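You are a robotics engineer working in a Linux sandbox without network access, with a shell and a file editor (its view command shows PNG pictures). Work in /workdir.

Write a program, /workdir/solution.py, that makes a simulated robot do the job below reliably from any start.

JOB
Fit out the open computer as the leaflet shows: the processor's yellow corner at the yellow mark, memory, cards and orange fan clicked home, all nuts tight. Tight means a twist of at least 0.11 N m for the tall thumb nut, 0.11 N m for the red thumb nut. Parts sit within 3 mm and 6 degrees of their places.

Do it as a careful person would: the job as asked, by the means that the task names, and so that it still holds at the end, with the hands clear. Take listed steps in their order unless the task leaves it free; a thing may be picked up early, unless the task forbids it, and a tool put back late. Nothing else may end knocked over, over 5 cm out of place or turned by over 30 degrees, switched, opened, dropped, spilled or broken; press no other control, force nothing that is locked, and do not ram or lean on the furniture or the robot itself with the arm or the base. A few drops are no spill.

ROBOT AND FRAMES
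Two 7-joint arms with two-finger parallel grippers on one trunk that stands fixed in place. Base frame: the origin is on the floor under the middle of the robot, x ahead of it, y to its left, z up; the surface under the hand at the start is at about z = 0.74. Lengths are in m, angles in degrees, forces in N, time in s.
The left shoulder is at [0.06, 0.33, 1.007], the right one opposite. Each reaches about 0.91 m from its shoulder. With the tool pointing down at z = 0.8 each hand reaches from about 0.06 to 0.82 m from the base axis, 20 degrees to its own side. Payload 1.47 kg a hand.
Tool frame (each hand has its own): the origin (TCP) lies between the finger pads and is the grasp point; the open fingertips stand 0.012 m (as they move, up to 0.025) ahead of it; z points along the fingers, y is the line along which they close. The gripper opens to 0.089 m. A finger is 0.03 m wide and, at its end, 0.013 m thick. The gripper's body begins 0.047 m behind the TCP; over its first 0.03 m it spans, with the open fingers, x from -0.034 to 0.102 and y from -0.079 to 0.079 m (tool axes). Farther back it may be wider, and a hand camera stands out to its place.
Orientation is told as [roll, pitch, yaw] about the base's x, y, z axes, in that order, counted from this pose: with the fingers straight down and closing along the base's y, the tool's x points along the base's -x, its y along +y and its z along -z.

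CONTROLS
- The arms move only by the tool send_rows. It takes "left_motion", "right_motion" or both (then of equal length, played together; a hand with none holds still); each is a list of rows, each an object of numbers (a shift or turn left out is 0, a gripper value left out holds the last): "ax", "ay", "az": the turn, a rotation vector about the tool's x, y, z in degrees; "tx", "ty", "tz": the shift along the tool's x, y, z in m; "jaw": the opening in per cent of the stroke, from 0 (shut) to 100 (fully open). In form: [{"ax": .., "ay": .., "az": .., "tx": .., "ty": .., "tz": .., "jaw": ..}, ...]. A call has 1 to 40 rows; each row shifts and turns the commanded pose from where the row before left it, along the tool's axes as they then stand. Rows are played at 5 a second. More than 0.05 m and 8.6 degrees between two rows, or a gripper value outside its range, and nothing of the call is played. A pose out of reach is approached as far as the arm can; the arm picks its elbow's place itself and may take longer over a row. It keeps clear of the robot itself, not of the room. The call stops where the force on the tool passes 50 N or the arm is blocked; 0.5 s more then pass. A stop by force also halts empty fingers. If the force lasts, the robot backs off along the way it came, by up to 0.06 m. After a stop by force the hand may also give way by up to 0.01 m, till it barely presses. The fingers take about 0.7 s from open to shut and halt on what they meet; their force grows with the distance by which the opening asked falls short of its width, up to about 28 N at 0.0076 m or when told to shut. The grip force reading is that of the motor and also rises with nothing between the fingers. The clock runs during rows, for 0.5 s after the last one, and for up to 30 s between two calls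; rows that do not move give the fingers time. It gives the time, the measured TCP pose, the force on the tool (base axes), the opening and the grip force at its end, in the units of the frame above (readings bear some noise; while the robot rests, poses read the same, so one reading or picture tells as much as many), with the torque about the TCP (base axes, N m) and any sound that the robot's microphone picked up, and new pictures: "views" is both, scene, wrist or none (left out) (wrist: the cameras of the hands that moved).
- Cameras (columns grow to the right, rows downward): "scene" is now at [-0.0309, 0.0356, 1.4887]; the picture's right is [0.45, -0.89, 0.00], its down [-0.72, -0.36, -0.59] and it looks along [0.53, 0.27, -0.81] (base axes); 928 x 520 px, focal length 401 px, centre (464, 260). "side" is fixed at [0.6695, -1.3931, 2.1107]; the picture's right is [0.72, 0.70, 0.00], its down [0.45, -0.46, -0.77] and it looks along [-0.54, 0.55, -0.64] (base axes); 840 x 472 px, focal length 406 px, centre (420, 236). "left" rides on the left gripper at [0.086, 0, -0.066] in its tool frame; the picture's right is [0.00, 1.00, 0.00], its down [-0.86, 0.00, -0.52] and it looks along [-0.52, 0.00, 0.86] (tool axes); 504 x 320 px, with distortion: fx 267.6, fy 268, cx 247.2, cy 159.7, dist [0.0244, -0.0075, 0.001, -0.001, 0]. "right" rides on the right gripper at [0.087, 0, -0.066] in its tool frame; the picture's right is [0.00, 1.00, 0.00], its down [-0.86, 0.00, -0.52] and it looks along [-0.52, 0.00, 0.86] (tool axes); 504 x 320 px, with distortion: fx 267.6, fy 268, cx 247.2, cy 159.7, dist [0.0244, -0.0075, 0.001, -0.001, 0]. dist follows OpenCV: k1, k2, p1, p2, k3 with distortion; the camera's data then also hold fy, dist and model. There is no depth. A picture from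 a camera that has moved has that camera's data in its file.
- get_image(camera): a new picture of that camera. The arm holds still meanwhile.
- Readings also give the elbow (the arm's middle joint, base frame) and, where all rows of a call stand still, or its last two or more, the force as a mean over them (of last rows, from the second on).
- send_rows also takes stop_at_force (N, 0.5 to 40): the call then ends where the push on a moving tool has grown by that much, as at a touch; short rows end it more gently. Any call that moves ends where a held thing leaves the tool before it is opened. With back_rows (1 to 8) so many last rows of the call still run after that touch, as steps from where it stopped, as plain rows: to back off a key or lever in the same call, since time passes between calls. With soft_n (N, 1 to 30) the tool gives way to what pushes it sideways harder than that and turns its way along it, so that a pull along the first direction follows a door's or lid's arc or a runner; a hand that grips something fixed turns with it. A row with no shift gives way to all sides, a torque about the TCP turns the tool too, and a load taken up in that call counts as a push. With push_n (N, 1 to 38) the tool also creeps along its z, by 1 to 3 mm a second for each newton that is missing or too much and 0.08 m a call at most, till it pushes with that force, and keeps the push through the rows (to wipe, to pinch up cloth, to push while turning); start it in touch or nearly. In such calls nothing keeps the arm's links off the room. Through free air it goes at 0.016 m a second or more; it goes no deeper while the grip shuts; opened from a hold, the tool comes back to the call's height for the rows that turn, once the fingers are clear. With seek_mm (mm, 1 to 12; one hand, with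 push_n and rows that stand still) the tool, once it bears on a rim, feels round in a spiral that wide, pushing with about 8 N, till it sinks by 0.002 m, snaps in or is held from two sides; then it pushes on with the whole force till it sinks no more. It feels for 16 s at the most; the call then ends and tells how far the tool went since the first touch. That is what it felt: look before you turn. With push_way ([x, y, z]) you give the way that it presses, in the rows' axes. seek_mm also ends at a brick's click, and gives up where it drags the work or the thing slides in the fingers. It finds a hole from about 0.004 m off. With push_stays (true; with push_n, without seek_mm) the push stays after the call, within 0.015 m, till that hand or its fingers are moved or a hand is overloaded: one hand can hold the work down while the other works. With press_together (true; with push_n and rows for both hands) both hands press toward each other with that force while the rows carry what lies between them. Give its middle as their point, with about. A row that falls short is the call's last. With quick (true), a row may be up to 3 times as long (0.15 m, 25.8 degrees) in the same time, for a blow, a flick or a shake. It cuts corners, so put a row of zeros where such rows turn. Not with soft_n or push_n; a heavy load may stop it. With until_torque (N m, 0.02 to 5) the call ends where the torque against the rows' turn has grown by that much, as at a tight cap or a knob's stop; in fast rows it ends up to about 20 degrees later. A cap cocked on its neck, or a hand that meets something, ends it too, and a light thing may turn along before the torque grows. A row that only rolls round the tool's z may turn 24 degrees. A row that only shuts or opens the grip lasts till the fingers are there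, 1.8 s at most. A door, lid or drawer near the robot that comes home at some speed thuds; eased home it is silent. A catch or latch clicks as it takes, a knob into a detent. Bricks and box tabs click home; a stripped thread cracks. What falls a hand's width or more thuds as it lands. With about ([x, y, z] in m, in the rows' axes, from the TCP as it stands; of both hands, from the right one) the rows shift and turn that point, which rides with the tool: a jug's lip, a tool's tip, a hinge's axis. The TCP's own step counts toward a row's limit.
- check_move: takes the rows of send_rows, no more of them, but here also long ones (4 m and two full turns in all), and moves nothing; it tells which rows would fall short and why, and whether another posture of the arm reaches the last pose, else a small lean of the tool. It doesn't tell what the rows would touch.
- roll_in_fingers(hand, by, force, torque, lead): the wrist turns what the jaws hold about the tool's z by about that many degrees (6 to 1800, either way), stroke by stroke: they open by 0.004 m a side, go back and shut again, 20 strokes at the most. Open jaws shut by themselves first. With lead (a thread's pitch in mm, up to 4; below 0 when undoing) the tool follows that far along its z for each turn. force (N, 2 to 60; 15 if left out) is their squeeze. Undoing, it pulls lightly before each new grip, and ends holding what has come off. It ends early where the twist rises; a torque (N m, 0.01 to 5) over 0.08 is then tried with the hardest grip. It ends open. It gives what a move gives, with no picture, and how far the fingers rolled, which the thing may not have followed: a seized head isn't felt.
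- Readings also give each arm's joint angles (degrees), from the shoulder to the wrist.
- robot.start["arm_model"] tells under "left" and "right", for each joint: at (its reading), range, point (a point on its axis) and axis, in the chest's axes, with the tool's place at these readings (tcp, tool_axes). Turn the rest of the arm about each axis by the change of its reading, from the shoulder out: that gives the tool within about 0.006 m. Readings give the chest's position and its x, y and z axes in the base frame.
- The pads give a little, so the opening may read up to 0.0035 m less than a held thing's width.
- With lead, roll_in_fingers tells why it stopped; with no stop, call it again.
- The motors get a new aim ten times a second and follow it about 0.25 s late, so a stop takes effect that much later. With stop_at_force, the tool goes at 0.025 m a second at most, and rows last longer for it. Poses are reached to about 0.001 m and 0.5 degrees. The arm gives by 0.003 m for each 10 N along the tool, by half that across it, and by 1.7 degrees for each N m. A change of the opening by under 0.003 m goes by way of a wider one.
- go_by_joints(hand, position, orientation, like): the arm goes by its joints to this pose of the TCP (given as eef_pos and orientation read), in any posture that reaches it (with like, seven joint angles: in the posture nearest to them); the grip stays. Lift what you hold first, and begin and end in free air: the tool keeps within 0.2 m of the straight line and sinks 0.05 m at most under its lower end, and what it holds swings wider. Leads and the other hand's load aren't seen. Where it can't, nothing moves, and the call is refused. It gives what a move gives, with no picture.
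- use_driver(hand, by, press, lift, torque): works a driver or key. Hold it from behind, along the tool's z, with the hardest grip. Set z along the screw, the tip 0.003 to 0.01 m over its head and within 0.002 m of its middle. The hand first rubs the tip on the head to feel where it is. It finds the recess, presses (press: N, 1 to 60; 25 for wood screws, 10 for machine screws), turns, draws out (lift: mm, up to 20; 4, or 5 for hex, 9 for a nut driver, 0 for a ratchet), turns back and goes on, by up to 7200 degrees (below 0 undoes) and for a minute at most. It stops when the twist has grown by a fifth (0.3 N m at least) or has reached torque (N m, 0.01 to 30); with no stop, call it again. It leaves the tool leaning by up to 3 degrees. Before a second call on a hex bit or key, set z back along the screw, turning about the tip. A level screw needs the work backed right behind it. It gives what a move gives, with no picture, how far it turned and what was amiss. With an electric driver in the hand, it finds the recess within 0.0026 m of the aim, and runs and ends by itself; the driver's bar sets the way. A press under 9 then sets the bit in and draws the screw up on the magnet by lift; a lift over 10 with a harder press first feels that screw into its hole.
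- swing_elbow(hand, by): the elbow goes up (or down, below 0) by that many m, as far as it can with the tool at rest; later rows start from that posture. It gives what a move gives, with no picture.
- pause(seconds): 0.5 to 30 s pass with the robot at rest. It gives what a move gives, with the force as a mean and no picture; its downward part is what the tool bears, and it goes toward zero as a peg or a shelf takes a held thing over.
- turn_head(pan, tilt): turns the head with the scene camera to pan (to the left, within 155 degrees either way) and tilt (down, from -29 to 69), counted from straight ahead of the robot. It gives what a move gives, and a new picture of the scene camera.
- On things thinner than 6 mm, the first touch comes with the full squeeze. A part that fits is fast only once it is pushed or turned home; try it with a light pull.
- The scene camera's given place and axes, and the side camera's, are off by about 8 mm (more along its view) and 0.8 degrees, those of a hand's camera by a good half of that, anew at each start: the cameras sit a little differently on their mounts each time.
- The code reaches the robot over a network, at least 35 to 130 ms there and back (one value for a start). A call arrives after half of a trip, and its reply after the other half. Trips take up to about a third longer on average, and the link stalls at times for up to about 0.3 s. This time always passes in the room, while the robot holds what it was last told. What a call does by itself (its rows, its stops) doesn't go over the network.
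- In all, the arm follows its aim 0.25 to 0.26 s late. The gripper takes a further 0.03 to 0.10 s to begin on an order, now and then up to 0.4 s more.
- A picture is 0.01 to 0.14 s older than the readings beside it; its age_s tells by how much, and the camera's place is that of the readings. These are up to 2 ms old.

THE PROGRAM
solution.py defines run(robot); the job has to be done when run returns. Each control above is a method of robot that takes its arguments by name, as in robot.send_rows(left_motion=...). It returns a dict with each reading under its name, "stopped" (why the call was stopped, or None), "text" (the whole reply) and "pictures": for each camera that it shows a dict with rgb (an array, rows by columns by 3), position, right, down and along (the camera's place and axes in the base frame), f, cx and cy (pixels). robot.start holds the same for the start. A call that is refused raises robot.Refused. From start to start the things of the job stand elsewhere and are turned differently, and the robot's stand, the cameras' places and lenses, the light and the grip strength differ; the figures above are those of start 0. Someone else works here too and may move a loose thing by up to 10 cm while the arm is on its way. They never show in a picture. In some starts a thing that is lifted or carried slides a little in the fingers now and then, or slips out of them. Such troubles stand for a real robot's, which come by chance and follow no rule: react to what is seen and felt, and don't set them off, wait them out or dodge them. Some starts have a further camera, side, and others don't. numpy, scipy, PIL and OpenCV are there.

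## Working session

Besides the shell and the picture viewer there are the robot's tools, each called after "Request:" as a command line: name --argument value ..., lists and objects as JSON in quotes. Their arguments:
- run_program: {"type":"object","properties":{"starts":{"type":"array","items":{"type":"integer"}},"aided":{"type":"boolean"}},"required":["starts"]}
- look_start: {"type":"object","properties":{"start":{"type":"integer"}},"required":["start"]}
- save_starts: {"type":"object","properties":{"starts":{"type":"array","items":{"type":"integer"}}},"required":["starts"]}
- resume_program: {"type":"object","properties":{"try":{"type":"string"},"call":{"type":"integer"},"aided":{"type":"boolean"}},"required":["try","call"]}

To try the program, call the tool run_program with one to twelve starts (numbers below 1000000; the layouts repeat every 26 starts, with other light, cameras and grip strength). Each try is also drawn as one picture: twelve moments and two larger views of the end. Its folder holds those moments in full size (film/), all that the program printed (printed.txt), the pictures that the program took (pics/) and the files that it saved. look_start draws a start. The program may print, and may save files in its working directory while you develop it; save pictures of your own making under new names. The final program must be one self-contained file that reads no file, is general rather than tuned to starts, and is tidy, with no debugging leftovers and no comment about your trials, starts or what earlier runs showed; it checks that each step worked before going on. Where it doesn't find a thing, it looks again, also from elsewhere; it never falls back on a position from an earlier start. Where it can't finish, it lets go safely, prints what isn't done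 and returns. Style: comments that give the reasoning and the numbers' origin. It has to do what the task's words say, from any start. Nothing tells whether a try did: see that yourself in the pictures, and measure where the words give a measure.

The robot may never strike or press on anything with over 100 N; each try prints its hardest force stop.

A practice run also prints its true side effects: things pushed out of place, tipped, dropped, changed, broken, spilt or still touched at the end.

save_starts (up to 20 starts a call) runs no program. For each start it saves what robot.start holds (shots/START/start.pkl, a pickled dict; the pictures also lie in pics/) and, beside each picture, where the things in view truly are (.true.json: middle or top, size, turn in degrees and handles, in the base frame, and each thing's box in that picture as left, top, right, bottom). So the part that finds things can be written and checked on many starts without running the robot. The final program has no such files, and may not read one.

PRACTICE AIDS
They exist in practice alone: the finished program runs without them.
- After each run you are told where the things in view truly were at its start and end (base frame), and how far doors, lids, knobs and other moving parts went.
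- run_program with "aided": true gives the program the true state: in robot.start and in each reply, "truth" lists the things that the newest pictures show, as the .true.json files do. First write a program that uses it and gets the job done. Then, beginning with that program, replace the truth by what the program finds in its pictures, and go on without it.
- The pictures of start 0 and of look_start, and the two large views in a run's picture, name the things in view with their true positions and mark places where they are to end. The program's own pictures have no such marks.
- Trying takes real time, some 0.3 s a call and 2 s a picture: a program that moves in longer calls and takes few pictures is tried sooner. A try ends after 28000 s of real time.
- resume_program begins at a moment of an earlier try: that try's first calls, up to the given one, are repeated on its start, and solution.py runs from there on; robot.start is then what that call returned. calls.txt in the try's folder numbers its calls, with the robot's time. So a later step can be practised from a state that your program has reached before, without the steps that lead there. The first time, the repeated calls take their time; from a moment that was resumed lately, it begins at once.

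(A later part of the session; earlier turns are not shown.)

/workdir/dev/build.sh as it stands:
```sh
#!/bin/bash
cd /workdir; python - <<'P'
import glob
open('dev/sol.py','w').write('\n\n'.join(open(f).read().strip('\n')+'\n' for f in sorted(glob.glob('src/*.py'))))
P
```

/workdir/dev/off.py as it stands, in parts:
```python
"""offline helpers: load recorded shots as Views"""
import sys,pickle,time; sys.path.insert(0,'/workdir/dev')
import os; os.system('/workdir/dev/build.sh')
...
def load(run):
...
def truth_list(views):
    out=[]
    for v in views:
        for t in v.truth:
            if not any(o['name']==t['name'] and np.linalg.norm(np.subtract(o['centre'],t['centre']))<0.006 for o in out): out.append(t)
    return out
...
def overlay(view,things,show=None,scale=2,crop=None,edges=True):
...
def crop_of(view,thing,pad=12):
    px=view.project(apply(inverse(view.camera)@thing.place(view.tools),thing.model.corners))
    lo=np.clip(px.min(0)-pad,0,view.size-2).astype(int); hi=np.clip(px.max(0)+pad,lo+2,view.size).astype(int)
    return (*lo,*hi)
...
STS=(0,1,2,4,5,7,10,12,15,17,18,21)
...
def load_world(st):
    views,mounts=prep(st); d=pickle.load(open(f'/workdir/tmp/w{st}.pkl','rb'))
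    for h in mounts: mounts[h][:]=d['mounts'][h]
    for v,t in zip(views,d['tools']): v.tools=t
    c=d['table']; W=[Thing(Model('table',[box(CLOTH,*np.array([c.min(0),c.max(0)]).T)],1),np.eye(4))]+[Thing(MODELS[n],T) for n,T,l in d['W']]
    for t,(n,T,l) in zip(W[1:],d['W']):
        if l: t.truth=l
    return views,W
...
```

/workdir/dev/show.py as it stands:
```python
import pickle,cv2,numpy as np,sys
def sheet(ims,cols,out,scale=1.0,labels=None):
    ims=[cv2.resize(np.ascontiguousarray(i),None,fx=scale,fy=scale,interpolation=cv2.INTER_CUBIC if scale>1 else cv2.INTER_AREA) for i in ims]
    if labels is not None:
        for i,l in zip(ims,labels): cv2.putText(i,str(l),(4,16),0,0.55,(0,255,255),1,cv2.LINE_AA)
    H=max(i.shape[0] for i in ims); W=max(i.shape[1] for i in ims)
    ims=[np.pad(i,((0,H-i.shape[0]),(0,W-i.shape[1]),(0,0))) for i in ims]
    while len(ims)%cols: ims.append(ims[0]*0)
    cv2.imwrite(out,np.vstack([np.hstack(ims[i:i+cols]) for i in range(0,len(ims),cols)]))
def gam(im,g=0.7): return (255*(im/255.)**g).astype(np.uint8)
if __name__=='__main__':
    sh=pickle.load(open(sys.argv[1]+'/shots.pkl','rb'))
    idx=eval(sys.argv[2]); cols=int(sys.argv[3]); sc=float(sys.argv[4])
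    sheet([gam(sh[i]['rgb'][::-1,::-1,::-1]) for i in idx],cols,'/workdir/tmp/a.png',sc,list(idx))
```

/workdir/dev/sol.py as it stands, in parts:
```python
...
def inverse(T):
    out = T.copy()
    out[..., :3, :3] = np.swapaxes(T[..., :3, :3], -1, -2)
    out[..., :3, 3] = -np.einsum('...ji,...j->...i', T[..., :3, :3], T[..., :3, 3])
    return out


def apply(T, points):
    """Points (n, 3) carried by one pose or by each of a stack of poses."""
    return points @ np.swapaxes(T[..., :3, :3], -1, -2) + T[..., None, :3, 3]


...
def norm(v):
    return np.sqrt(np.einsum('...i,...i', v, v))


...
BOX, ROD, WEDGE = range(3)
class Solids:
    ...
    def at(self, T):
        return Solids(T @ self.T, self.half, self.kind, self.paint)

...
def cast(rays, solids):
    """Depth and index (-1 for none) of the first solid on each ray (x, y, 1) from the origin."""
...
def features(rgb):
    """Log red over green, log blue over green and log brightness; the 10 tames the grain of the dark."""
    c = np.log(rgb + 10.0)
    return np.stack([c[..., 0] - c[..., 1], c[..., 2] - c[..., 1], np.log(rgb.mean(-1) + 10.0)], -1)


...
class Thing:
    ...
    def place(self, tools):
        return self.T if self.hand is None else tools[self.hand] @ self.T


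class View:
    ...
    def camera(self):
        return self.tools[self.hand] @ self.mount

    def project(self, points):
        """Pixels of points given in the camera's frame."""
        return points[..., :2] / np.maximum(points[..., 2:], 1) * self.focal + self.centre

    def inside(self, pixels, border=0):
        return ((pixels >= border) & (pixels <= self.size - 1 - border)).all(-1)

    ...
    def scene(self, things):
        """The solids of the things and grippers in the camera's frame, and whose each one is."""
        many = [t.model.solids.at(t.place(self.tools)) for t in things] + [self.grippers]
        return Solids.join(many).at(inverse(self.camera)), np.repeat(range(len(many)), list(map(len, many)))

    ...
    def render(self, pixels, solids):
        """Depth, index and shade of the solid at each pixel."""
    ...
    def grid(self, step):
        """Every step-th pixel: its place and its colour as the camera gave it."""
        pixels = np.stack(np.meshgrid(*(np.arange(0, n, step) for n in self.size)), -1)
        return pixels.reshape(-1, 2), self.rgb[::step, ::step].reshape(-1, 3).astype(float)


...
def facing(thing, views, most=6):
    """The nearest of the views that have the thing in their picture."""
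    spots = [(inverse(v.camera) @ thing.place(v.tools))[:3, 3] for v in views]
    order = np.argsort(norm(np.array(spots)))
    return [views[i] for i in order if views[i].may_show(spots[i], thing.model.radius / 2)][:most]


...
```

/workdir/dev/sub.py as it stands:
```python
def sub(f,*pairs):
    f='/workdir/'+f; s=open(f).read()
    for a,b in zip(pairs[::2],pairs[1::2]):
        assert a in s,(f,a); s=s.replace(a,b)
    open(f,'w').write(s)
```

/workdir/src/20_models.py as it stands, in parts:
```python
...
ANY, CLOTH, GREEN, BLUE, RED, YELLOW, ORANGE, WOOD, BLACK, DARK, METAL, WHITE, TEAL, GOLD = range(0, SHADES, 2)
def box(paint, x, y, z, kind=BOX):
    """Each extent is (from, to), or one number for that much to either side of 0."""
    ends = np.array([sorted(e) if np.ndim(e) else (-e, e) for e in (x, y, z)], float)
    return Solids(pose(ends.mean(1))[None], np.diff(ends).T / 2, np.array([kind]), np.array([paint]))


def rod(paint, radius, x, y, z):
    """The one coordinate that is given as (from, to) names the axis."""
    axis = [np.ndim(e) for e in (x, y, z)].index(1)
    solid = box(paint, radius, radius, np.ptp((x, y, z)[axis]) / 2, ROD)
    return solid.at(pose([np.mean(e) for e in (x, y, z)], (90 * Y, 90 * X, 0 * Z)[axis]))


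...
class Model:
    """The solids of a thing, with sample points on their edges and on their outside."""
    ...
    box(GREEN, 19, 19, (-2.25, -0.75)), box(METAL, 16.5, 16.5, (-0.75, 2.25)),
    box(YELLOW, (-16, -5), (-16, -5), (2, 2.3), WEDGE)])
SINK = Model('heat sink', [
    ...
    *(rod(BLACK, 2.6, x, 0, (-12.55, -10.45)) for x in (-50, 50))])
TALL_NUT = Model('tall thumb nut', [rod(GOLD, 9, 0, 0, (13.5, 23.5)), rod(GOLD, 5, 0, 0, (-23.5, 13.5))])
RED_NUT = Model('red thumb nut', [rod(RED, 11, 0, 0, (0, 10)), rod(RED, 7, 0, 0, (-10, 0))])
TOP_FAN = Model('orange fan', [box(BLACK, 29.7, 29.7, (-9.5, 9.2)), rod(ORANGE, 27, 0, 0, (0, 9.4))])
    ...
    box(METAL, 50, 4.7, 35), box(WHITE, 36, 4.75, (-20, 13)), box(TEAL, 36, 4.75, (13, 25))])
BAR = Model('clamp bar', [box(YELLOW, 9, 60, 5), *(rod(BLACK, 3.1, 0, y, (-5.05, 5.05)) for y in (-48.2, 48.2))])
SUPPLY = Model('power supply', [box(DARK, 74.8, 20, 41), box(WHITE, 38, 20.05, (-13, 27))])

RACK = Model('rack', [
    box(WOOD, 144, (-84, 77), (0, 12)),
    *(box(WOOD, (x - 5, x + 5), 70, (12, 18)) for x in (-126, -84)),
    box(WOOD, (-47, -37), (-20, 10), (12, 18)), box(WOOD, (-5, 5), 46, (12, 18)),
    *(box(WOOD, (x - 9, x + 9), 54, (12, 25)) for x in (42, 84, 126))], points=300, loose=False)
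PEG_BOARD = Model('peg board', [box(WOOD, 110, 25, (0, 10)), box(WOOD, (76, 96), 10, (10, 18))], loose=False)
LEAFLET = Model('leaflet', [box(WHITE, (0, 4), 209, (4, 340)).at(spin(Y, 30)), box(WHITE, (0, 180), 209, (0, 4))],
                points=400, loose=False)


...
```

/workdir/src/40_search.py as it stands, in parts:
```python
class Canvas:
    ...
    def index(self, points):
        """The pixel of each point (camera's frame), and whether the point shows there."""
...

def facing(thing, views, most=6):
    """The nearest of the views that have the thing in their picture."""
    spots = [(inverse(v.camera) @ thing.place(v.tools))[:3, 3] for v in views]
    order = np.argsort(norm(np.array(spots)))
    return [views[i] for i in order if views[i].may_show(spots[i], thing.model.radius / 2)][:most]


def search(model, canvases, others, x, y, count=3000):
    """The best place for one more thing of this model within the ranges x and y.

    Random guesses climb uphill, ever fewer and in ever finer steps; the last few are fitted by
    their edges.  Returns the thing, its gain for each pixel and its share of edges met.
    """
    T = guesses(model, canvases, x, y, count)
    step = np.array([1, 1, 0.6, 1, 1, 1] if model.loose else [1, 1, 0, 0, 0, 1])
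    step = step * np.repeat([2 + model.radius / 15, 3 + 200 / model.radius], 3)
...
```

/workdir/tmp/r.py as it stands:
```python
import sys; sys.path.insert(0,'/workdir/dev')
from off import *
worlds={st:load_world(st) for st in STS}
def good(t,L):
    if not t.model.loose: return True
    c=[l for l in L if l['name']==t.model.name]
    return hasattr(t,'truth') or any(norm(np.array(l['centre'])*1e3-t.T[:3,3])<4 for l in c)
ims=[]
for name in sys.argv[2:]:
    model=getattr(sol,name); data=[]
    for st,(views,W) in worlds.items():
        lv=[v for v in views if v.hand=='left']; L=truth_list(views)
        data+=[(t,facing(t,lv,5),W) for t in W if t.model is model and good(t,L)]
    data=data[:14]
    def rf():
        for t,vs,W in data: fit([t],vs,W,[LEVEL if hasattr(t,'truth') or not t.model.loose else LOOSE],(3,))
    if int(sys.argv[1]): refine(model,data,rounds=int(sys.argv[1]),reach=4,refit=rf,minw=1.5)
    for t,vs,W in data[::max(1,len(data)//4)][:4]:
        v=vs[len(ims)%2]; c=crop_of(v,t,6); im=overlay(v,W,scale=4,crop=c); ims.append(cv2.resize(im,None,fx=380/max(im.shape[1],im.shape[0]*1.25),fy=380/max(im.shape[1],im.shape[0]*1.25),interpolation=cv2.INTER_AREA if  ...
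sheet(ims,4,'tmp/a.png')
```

View /workdir/tmp/a.png

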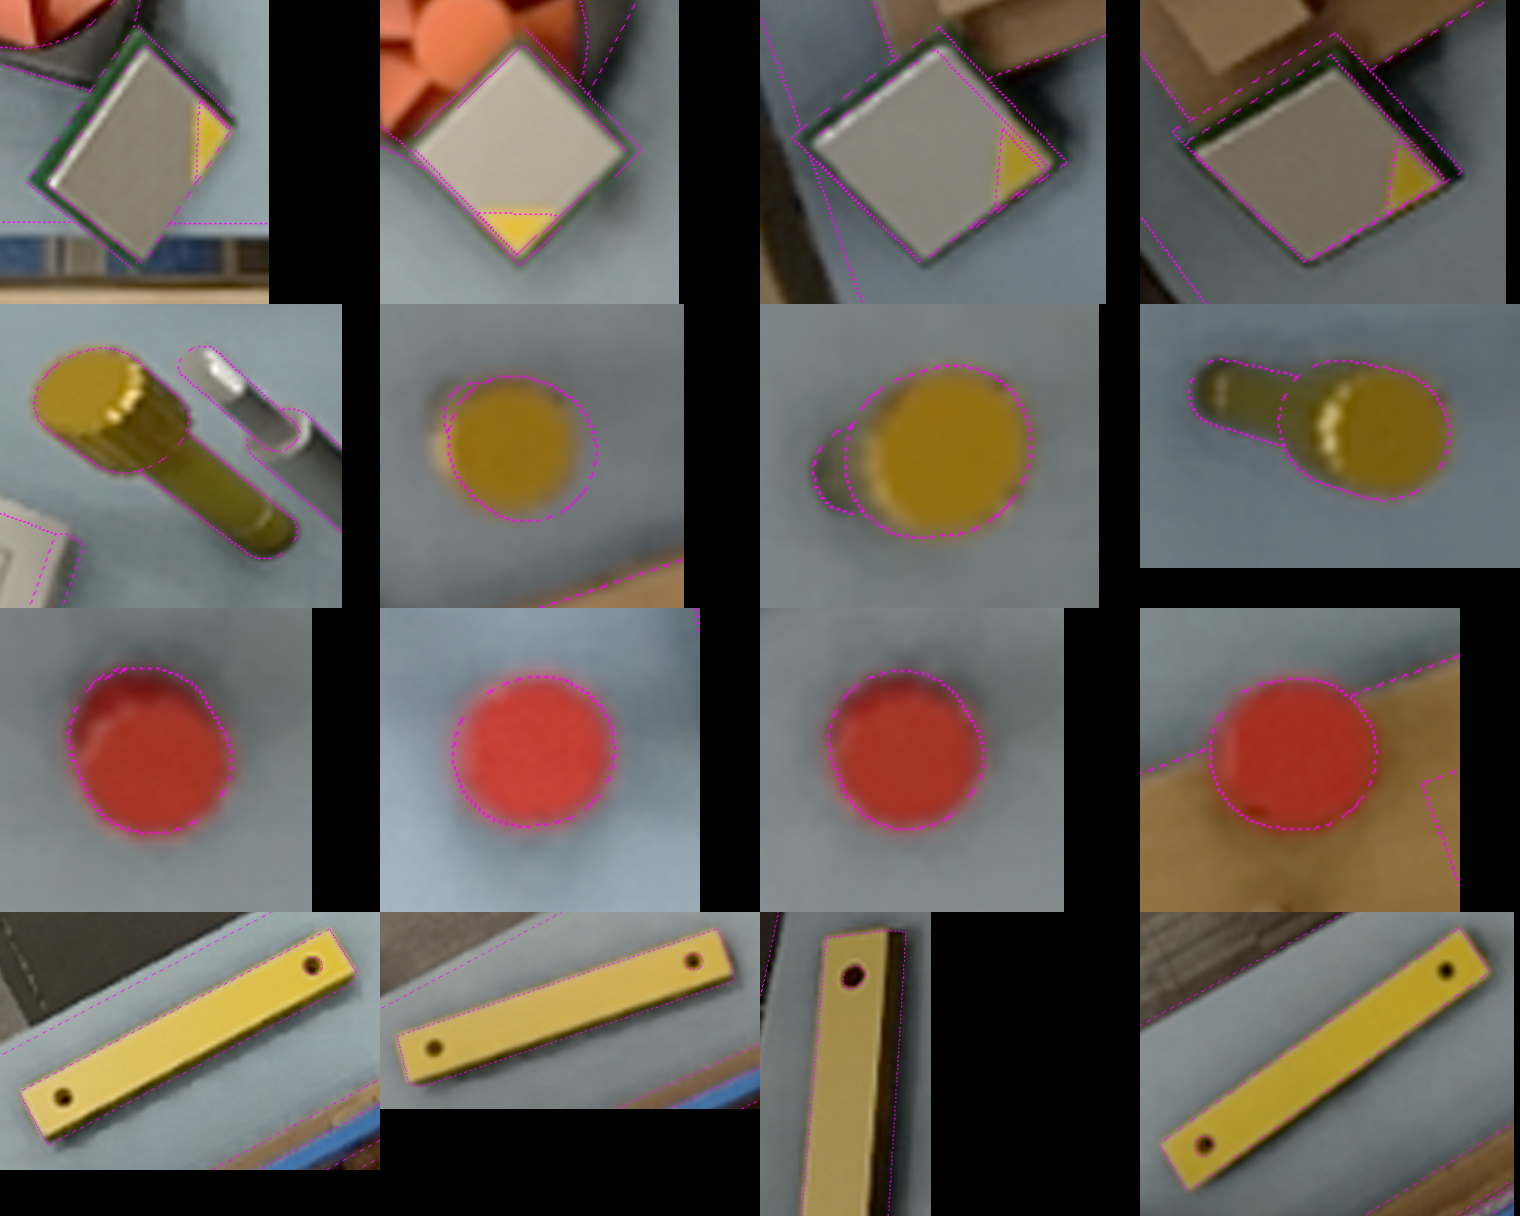

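```bash
cd /workdir && cat > tmp/t2.py <<'E'
import sys; sys.path.insert(0,'/workdir/dev')
from off import *
ims=[]
for st in (0,2,12,21,15):
    views,W=load_world(st); lv=[v for v in views if v.hand=='left']
    for t in [t for t in W if t.model is RED_NUT]:
        vs=facing(t,lv,12); vs=[v for v in vs if v.inside(v.project((inverse(v.camera)@t.T)[:3,3]),15)]
        v=min(vs,key=lambda v:(v.camera[2,3]-750)/norm(v.camera[:3,3]-t.T[:3,3])+norm(v.camera[:3,3]-t.T[:3,3])/1500)
        ims.append(cv2.resize(overlay(v,W,scale=6,crop=crop_of(v,t,3),edges=False),(220,220)))
sh=pickle.load(open('runs/015_start193/shots.pkl','rb')); print([(i,s['hand'],s['tag']) for i,s in enumerate(sh)])
for s in sh:
    c=s['rgb'].astype(int); m=((c[...,0]>2*c[...,1]+10)&(c[...,0]>50)).astype(np.uint8)
    n,l,st,ce=cv2.connectedComponentsWithStats(m)
    if s['hand']=='right' and n>1:
        k=1+st[1:,4].argmax(); x,y=ce[k].astype(int)
        if 32<x<470 and 32<y<288 and len(ims)<15: ims.append(cv2.resize(gam(s['rgb'][y-32:y+32,x-32:x+32][::-1,::-1,::-1]),(220,220),interpolation=cv2.INTER_CUBIC))
sheet(ims,5,'tmp/b.png')
E
python tmp/t2.py;  python - <<'P'
import sys; sys.path.insert(0,'/workdir/dev')
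from sub import sub
sub('src/20_models.py',"box(WHITE, 38, 20.05, (-13, 27))","box(WHITE, 35.5, 20.05, (-12.7, 27))","box(YELLOW, (-16, -5), (-16, -5), (2, 2.3), WEDGE)","box(YELLOW, (-16.3, -3.8), (-16.3, -3.8), (2, 2.3), WEDGE)",
"rod(GOLD, 9, 0, 0, (13.5, 23.5)), rod(GOLD, 5, 0, 0, (-23.5, 13.5))","rod(GOLD, 8.7, 0, 0, (12, 23)), rod(GOLD, 5.1, 0, 0, (-23.5, 12))","rod(BLACK, 3.1, 0, y","rod(BLACK, 2.8, 0, y")
P
python tmp/r.py 4 RACK PEG_BOARD LEAFLET
```

```text
[(0, 'left', 'pre'), (1, 'left', 'closed'), (2, 'left', 'held'), (3, 'left', 'over'), (4, 'left', 'after'), (5, 'left', 'pre'), (6, 'left', 'closed'), (7, 'left', 'held'), (8, 'left', 'over'), (9, 'left', 'after'), (10, 'left', 'pre'), (11, 'left', 'closed'), (12, 'left', 'held'), (13, 'left', 'over'), (14, 'left', 'after'), (15, 'left', 'pre'), (16, 'left', 'closed'), (17, 'left', 'held'), (18, 'right', 'red thumb nut'), (19, 'right', 'red thumb nut'), (20, 'right', 'red thumb nut'), (21, 'right', 'red thumb nut'), (22, 'right', 'red thumb nut'), (23, 'right', 'red thumb nut'), (24, 'right', 'red thumb nut'), (25, 'left', 'held2'), (26, 'left', 'over'), (27, 'left', ''), (28, 'left', ''), (29, 'left', 'after')]
rack      0 WOOD   B (-144.0,143.1) (-84.0,77.0) (0.0,10.7)  d +0.0 -0.9 -0.0 -0.0 +0.0 -1.3 1033
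rack      1 WOOD   B (-130.0,-120.9) (-70.0,69.9) (11.2,18.8)  d +1.0 +0.1 -0.0 -0.1 -0.8 +0.8 26
rack      2 WOOD   B (-87.4,-78.6) (-70.0,69.6) (12.1,18.1)  d +1.6 +0.4 -0.0 -0.4 +0.1 +0.1 37
rack      5 WOOD   B (33.3,50.6) (-54.2,53.6) (13.1,25.8)  d +0.3 -0.4 -0.2 -0.4 +1.1 +0.8 86
rack      6 WOOD   B (76.1,92.0) (-54.1,54.2) (11.7,25.7)  d +1.1 -1.0 -0.1 +0.2 -0.3 +0.7 33
rack      7 WOOD   B (117.0,135.9) (-54.4,53.5) (11.8,25.4)  d +0.0 +0.9 -0.4 -0.5 -0.2 +0.4 43
peg boar  0 WOOD   B (-109.9,110.1) (-24.8,24.7) (0.6,9.5)  d +0.1 +0.1 +0.2 -0.3 +0.6 -0.5 1838
peg boar  1 WOOD   B (75.1,95.5) (-10.6,9.5) (10.0,18.2)  d -0.9 -0.5 -0.6 -0.5 +0.0 +0.2 29
leaflet   0 WHITE  B (1.6,173.5) (-209.7,209.7) (1.5,294.7)  d -0.4 +0.0 -0.7 +0.7 +0.1 +0.2 50
leaflet   1 WHITE  B (0.2,180.0) (-209.2,209.2) (0.0,4.0)  d +0.2 +0.0 -0.2 +0.2 +0.0 -0.0 112
```

View /workdir/tmp/b.png

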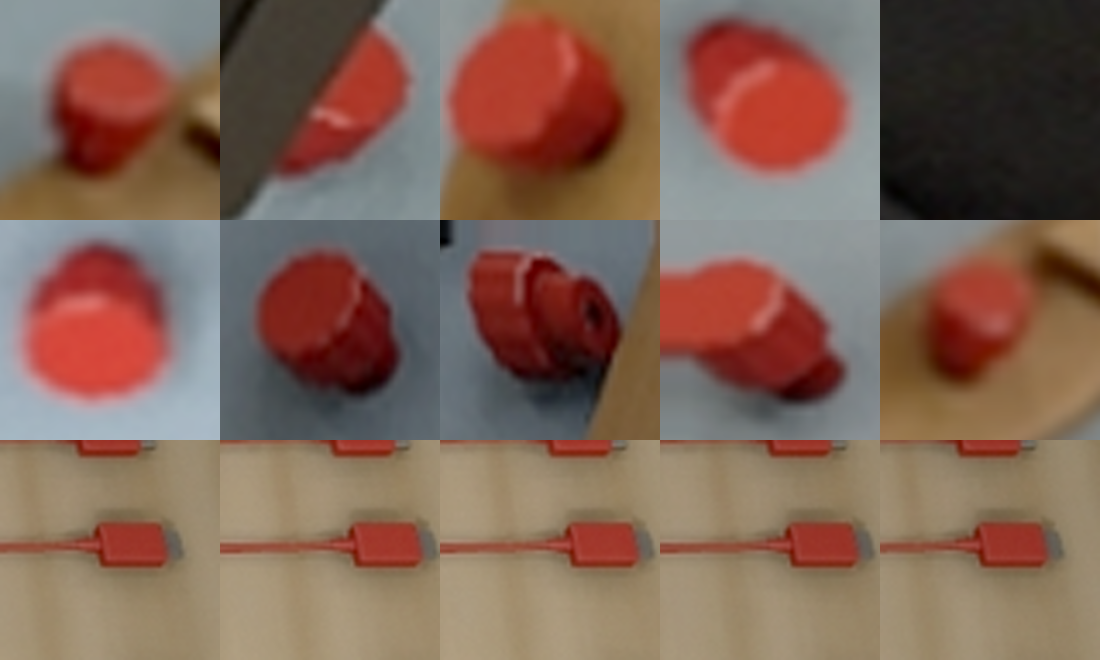

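View /workdir/tmp/a.png

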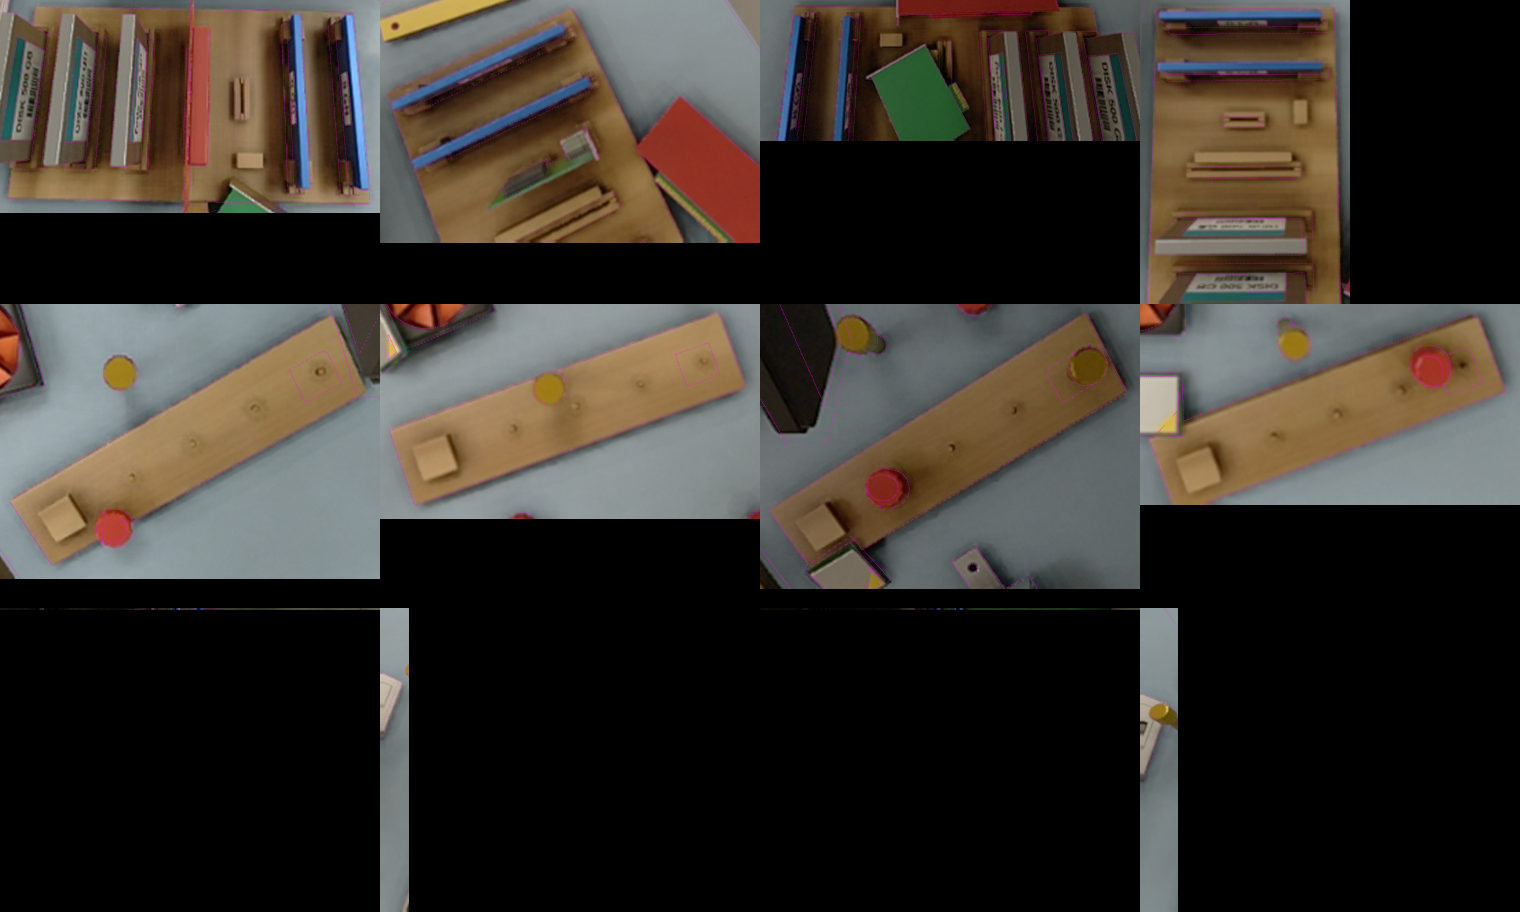

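```bash
cd /workdir && python - <<'P'
import sys; sys.path.insert(0,'/workdir/dev')
from sub import sub
s=open('src/20_models.py').read(); a=s.index("RACK = Model"); b=s.index("LEAFLET = ")
s=s[:a]+'''RACK = Model('rack', [
    box(WOOD, 143.5, (-84, 77), (0, 10.5)),
    *(box(WOOD, (x - 4.5, x + 4.5), 70, (10, 18.5)) for x in (-125.5, -83.5)),
    *(box(WOOD, (x - 8, x + 8), (46 * s, 63 * s), (10, 30)) for x in (-125.5, -83.5) for s in (-1, 1)),
    box(WOOD, (-46, -37), (-19, 15), (10, 18.5)), box(WOOD, (-57, -38), (42, 53), (10, 19)),
    box(WOOD, (-4, 5), 48, (10, 18.5)), box(WOOD, (-14, -6), 41, (10, 23)),
    *(box(WOOD, (x - 8.5, x + 8.5), 54, (10, 25.7)) for x in (42.3, 84.3, 126.3))], points=300, loose=False)
PEG_BOARD = Model('peg board', [box(WOOD, 110, 24.8, (0, 9.7)), box(WOOD, (75, 95.5), 10, (9.7, 18))], loose=False)
'''+s[b:]
open('src/20_models.py','w').write(s)
sub('src/20_models.py',"[rod(RED, 11, 0, 0, (0, 10)), rod(RED, 7, 0, 0, (-10, 0))]","[\n    rod(RED, 10.5, 0, 0, (-0.6, 9.5)), rod(RED, 6.6, 0, 0, (-10, -0.6)), rod(BLACK, 2.5, 0, 0, (-10.05, -9))]",
"[rod(GOLD, 8.7, 0, 0, (12, 23)), rod(GOLD, 5.1, 0, 0, (-23.5, 12))]","[\n    rod(GOLD, 8.7, 0, 0, (12, 23)), rod(GOLD, 5.1, 0, 0, (-23.5, 12)), rod(BLACK, 2.5, 0, 0, (-23.55, -22))]")
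s=open('src/40_search.py').read(); a=s.index("def facing("); b=s.index("def search(")
s=s[:a]+'''def facing(thing, views, most=6):
    """The views that show the most of the thing from the nearest."""
    shown = []
    for view in views:
        points = apply(inverse(view.camera) @ thing.place(view.tools), thing.model.skin[:40])
        points = points[(points[:, 2] > 20) & view.inside(view.project(points))]
        free = cast(points / points[:, 2:], view.grippers.at(inverse(view.camera)))[0] > points[:, 2]
        shown.append(np.sum(free / norm(points)))
    return [views[i] for i in np.argsort(shown)[::-1][:most] if shown[i] > 0]


'''+s[b:]
open('src/40_search.py','w').write(s)
P
cat > dev/pal.py <<'E'
import sys; sys.path.insert(0,'/workdir/dev')
from off import *
from collections import defaultdict
NAMES='ANY CLOTH GREEN BLUE RED YELLOW ORANGE WOOD BLACK DARK METAL WHITE TEAL GOLD'.split()
def good(t,L):
    if not t.model.loose or t.model.name=='table': return True
    c=[l for l in L if l['name']==t.model.name]
    return hasattr(t,'truth') or any(norm(np.array(l['centre'])*1e3-t.T[:3,3])<3 for l in c) or t.model is RED_NUT and not c
D=defaultdict(list); rng=np.random.default_rng(0); EX=[]
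def harvest(v,W,ok,key):
    px,col=v.grid(2); solids,owner=v.scene(W); d,hit,sh=v.render(px,solids); own=np.append(owner,-1)[hit]
    lab=(sh+100*(own==owner[-1])).reshape(160,252).astype(np.uint8); k=np.ones((2,2))
    core=np.ones(lab.shape,bool)
    for a,b in ((0,1),(1,0),(0,-1),(-1,0)): core&=(np.roll(lab,(a,b),(0,1))==lab)|(rng.random(lab.shape)<0.35)
    core=core.ravel()&(own!=owner[-1])&(own>=0); f=features(np.clip(col*v.gain,0,255))
    for o in np.unique(own[core]):
        if not ok[o]: continue
        for s in np.unique(sh[core&(own==o)]):
            m=np.flatnonzero(core&(own==o)&(sh==s)); m=rng.permutation(m)[:max(1,int(len(m)**0.7))]
            D[s].append((W[o].model.name,key,f[m]))
if __name__=='__main__':
  for st in STS:
    views,W=load_world(st); L=truth_list(views); ok=[good(t,L) for t in W]
    for i,v in enumerate(views):
        if v.hand=='left': harvest(v,W,ok,(st,i))
  pickle.dump(dict(D),open('tmp/pal.pkl','wb'))
  med={s:np.median(np.vstack([f for _,_,f in D[s]])[:,2]) for s in D}
  for st in STS[:6]:
    print(st,np.array([np.median(np.concatenate([f[:,2]-med[s] for s in D for n,k,f in D[s] if k==(st,i)])) for i in range(18)]))
E
python tmp/r.py 3 RACK | cut -c1-120; python dev/pal.py
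```

```text
rack      0 WOOD   B (-143.8,142.5) (-83.6,76.9) (1.1,10.8)  d -0.3 -1.0 +0.4 -0.1 +1.1 +0.3 1005
rack      4 WOOD   B (-133.3,-118.7) (44.2,63.2) (10.0,30.0)  d +0.2 -1.2 -1.8 +0.2 -0.0 -0.0 46
rack      5 WOOD   B (-91.0,-75.3) (-63.9,-47.7) (10.0,30.0)  d +0.5 +0.2 -0.9 -1.7 -0.0 +0.0 22
rack      6 WOOD   B (-91.6,-76.0) (44.3,62.6) (10.0,30.2)  d -0.1 -0.5 -1.7 -0.4 -0.0 +0.2 30
rack     10 WOOD   B (-14.9,-5.8) (-41.0,41.1) (10.2,21.9)  d -0.9 +0.2 +0.0 +0.1 +0.2 -1.1 37
rack     11 WOOD   B (34.6,50.5) (-53.6,53.7) (10.6,26.7)  d +0.8 -0.3 +0.4 -0.3 +0.6 +1.0 90
rack     12 WOOD   B (76.7,92.6) (-54.4,54.0) (10.0,27.2)  d +0.9 -0.2 -0.4 -0.0 +0.0 +1.5 34
rack     13 WOOD   B (119.5,135.4) (-54.3,53.6) (10.0,26.8)  d +1.7 +0.6 -0.3 -0.4 -0.0 +1.1 40
0 [ 0.09  0.07 -0.03 -0.02 -0.07 -0.08 -0.04  0.03 -0.04 -0.06 -0.09  0.04  0.    0.08  0.09  0.05  0.02  0.11]
1 [ 0.06  0.02  0.04  0.08  0.1   0.05  0.1   0.09  0.12  0.07 -0.01 -0.03  0.16  0.09  0.01  0.19  0.19  0.13]
2 [ 0.    0.06  0.11  0.09 -0.   -0.01  0.    0.07  0.06  0.08  0.03  0.04 -0.04  0.05  0.    0.16 -0.05  0.05]
4 [-0.01  0.03  0.03  0.03  0.03 -0.01  0.04  0.16 -0.03 -0.   -0.1  -0.01 -0.07  0.09  0.02  0.09  0.11  0.08]
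5 [-0.14 -0.04  0.06 -0.03 -0.08 -0.12 -0.1  -0.02  0.02 -0.09 -0.13 -0.1  -0.1  -0.24  0.02 -0.03 -0.07  0.07]
7 [-0.06  0.05 -0.01  0.01 -0.02 -0.02  0.01 -0.02 -0.11  0.02  0.01 -0.15 -0.09  0.01 -0.1   0.19 -0.05  0.02]
```

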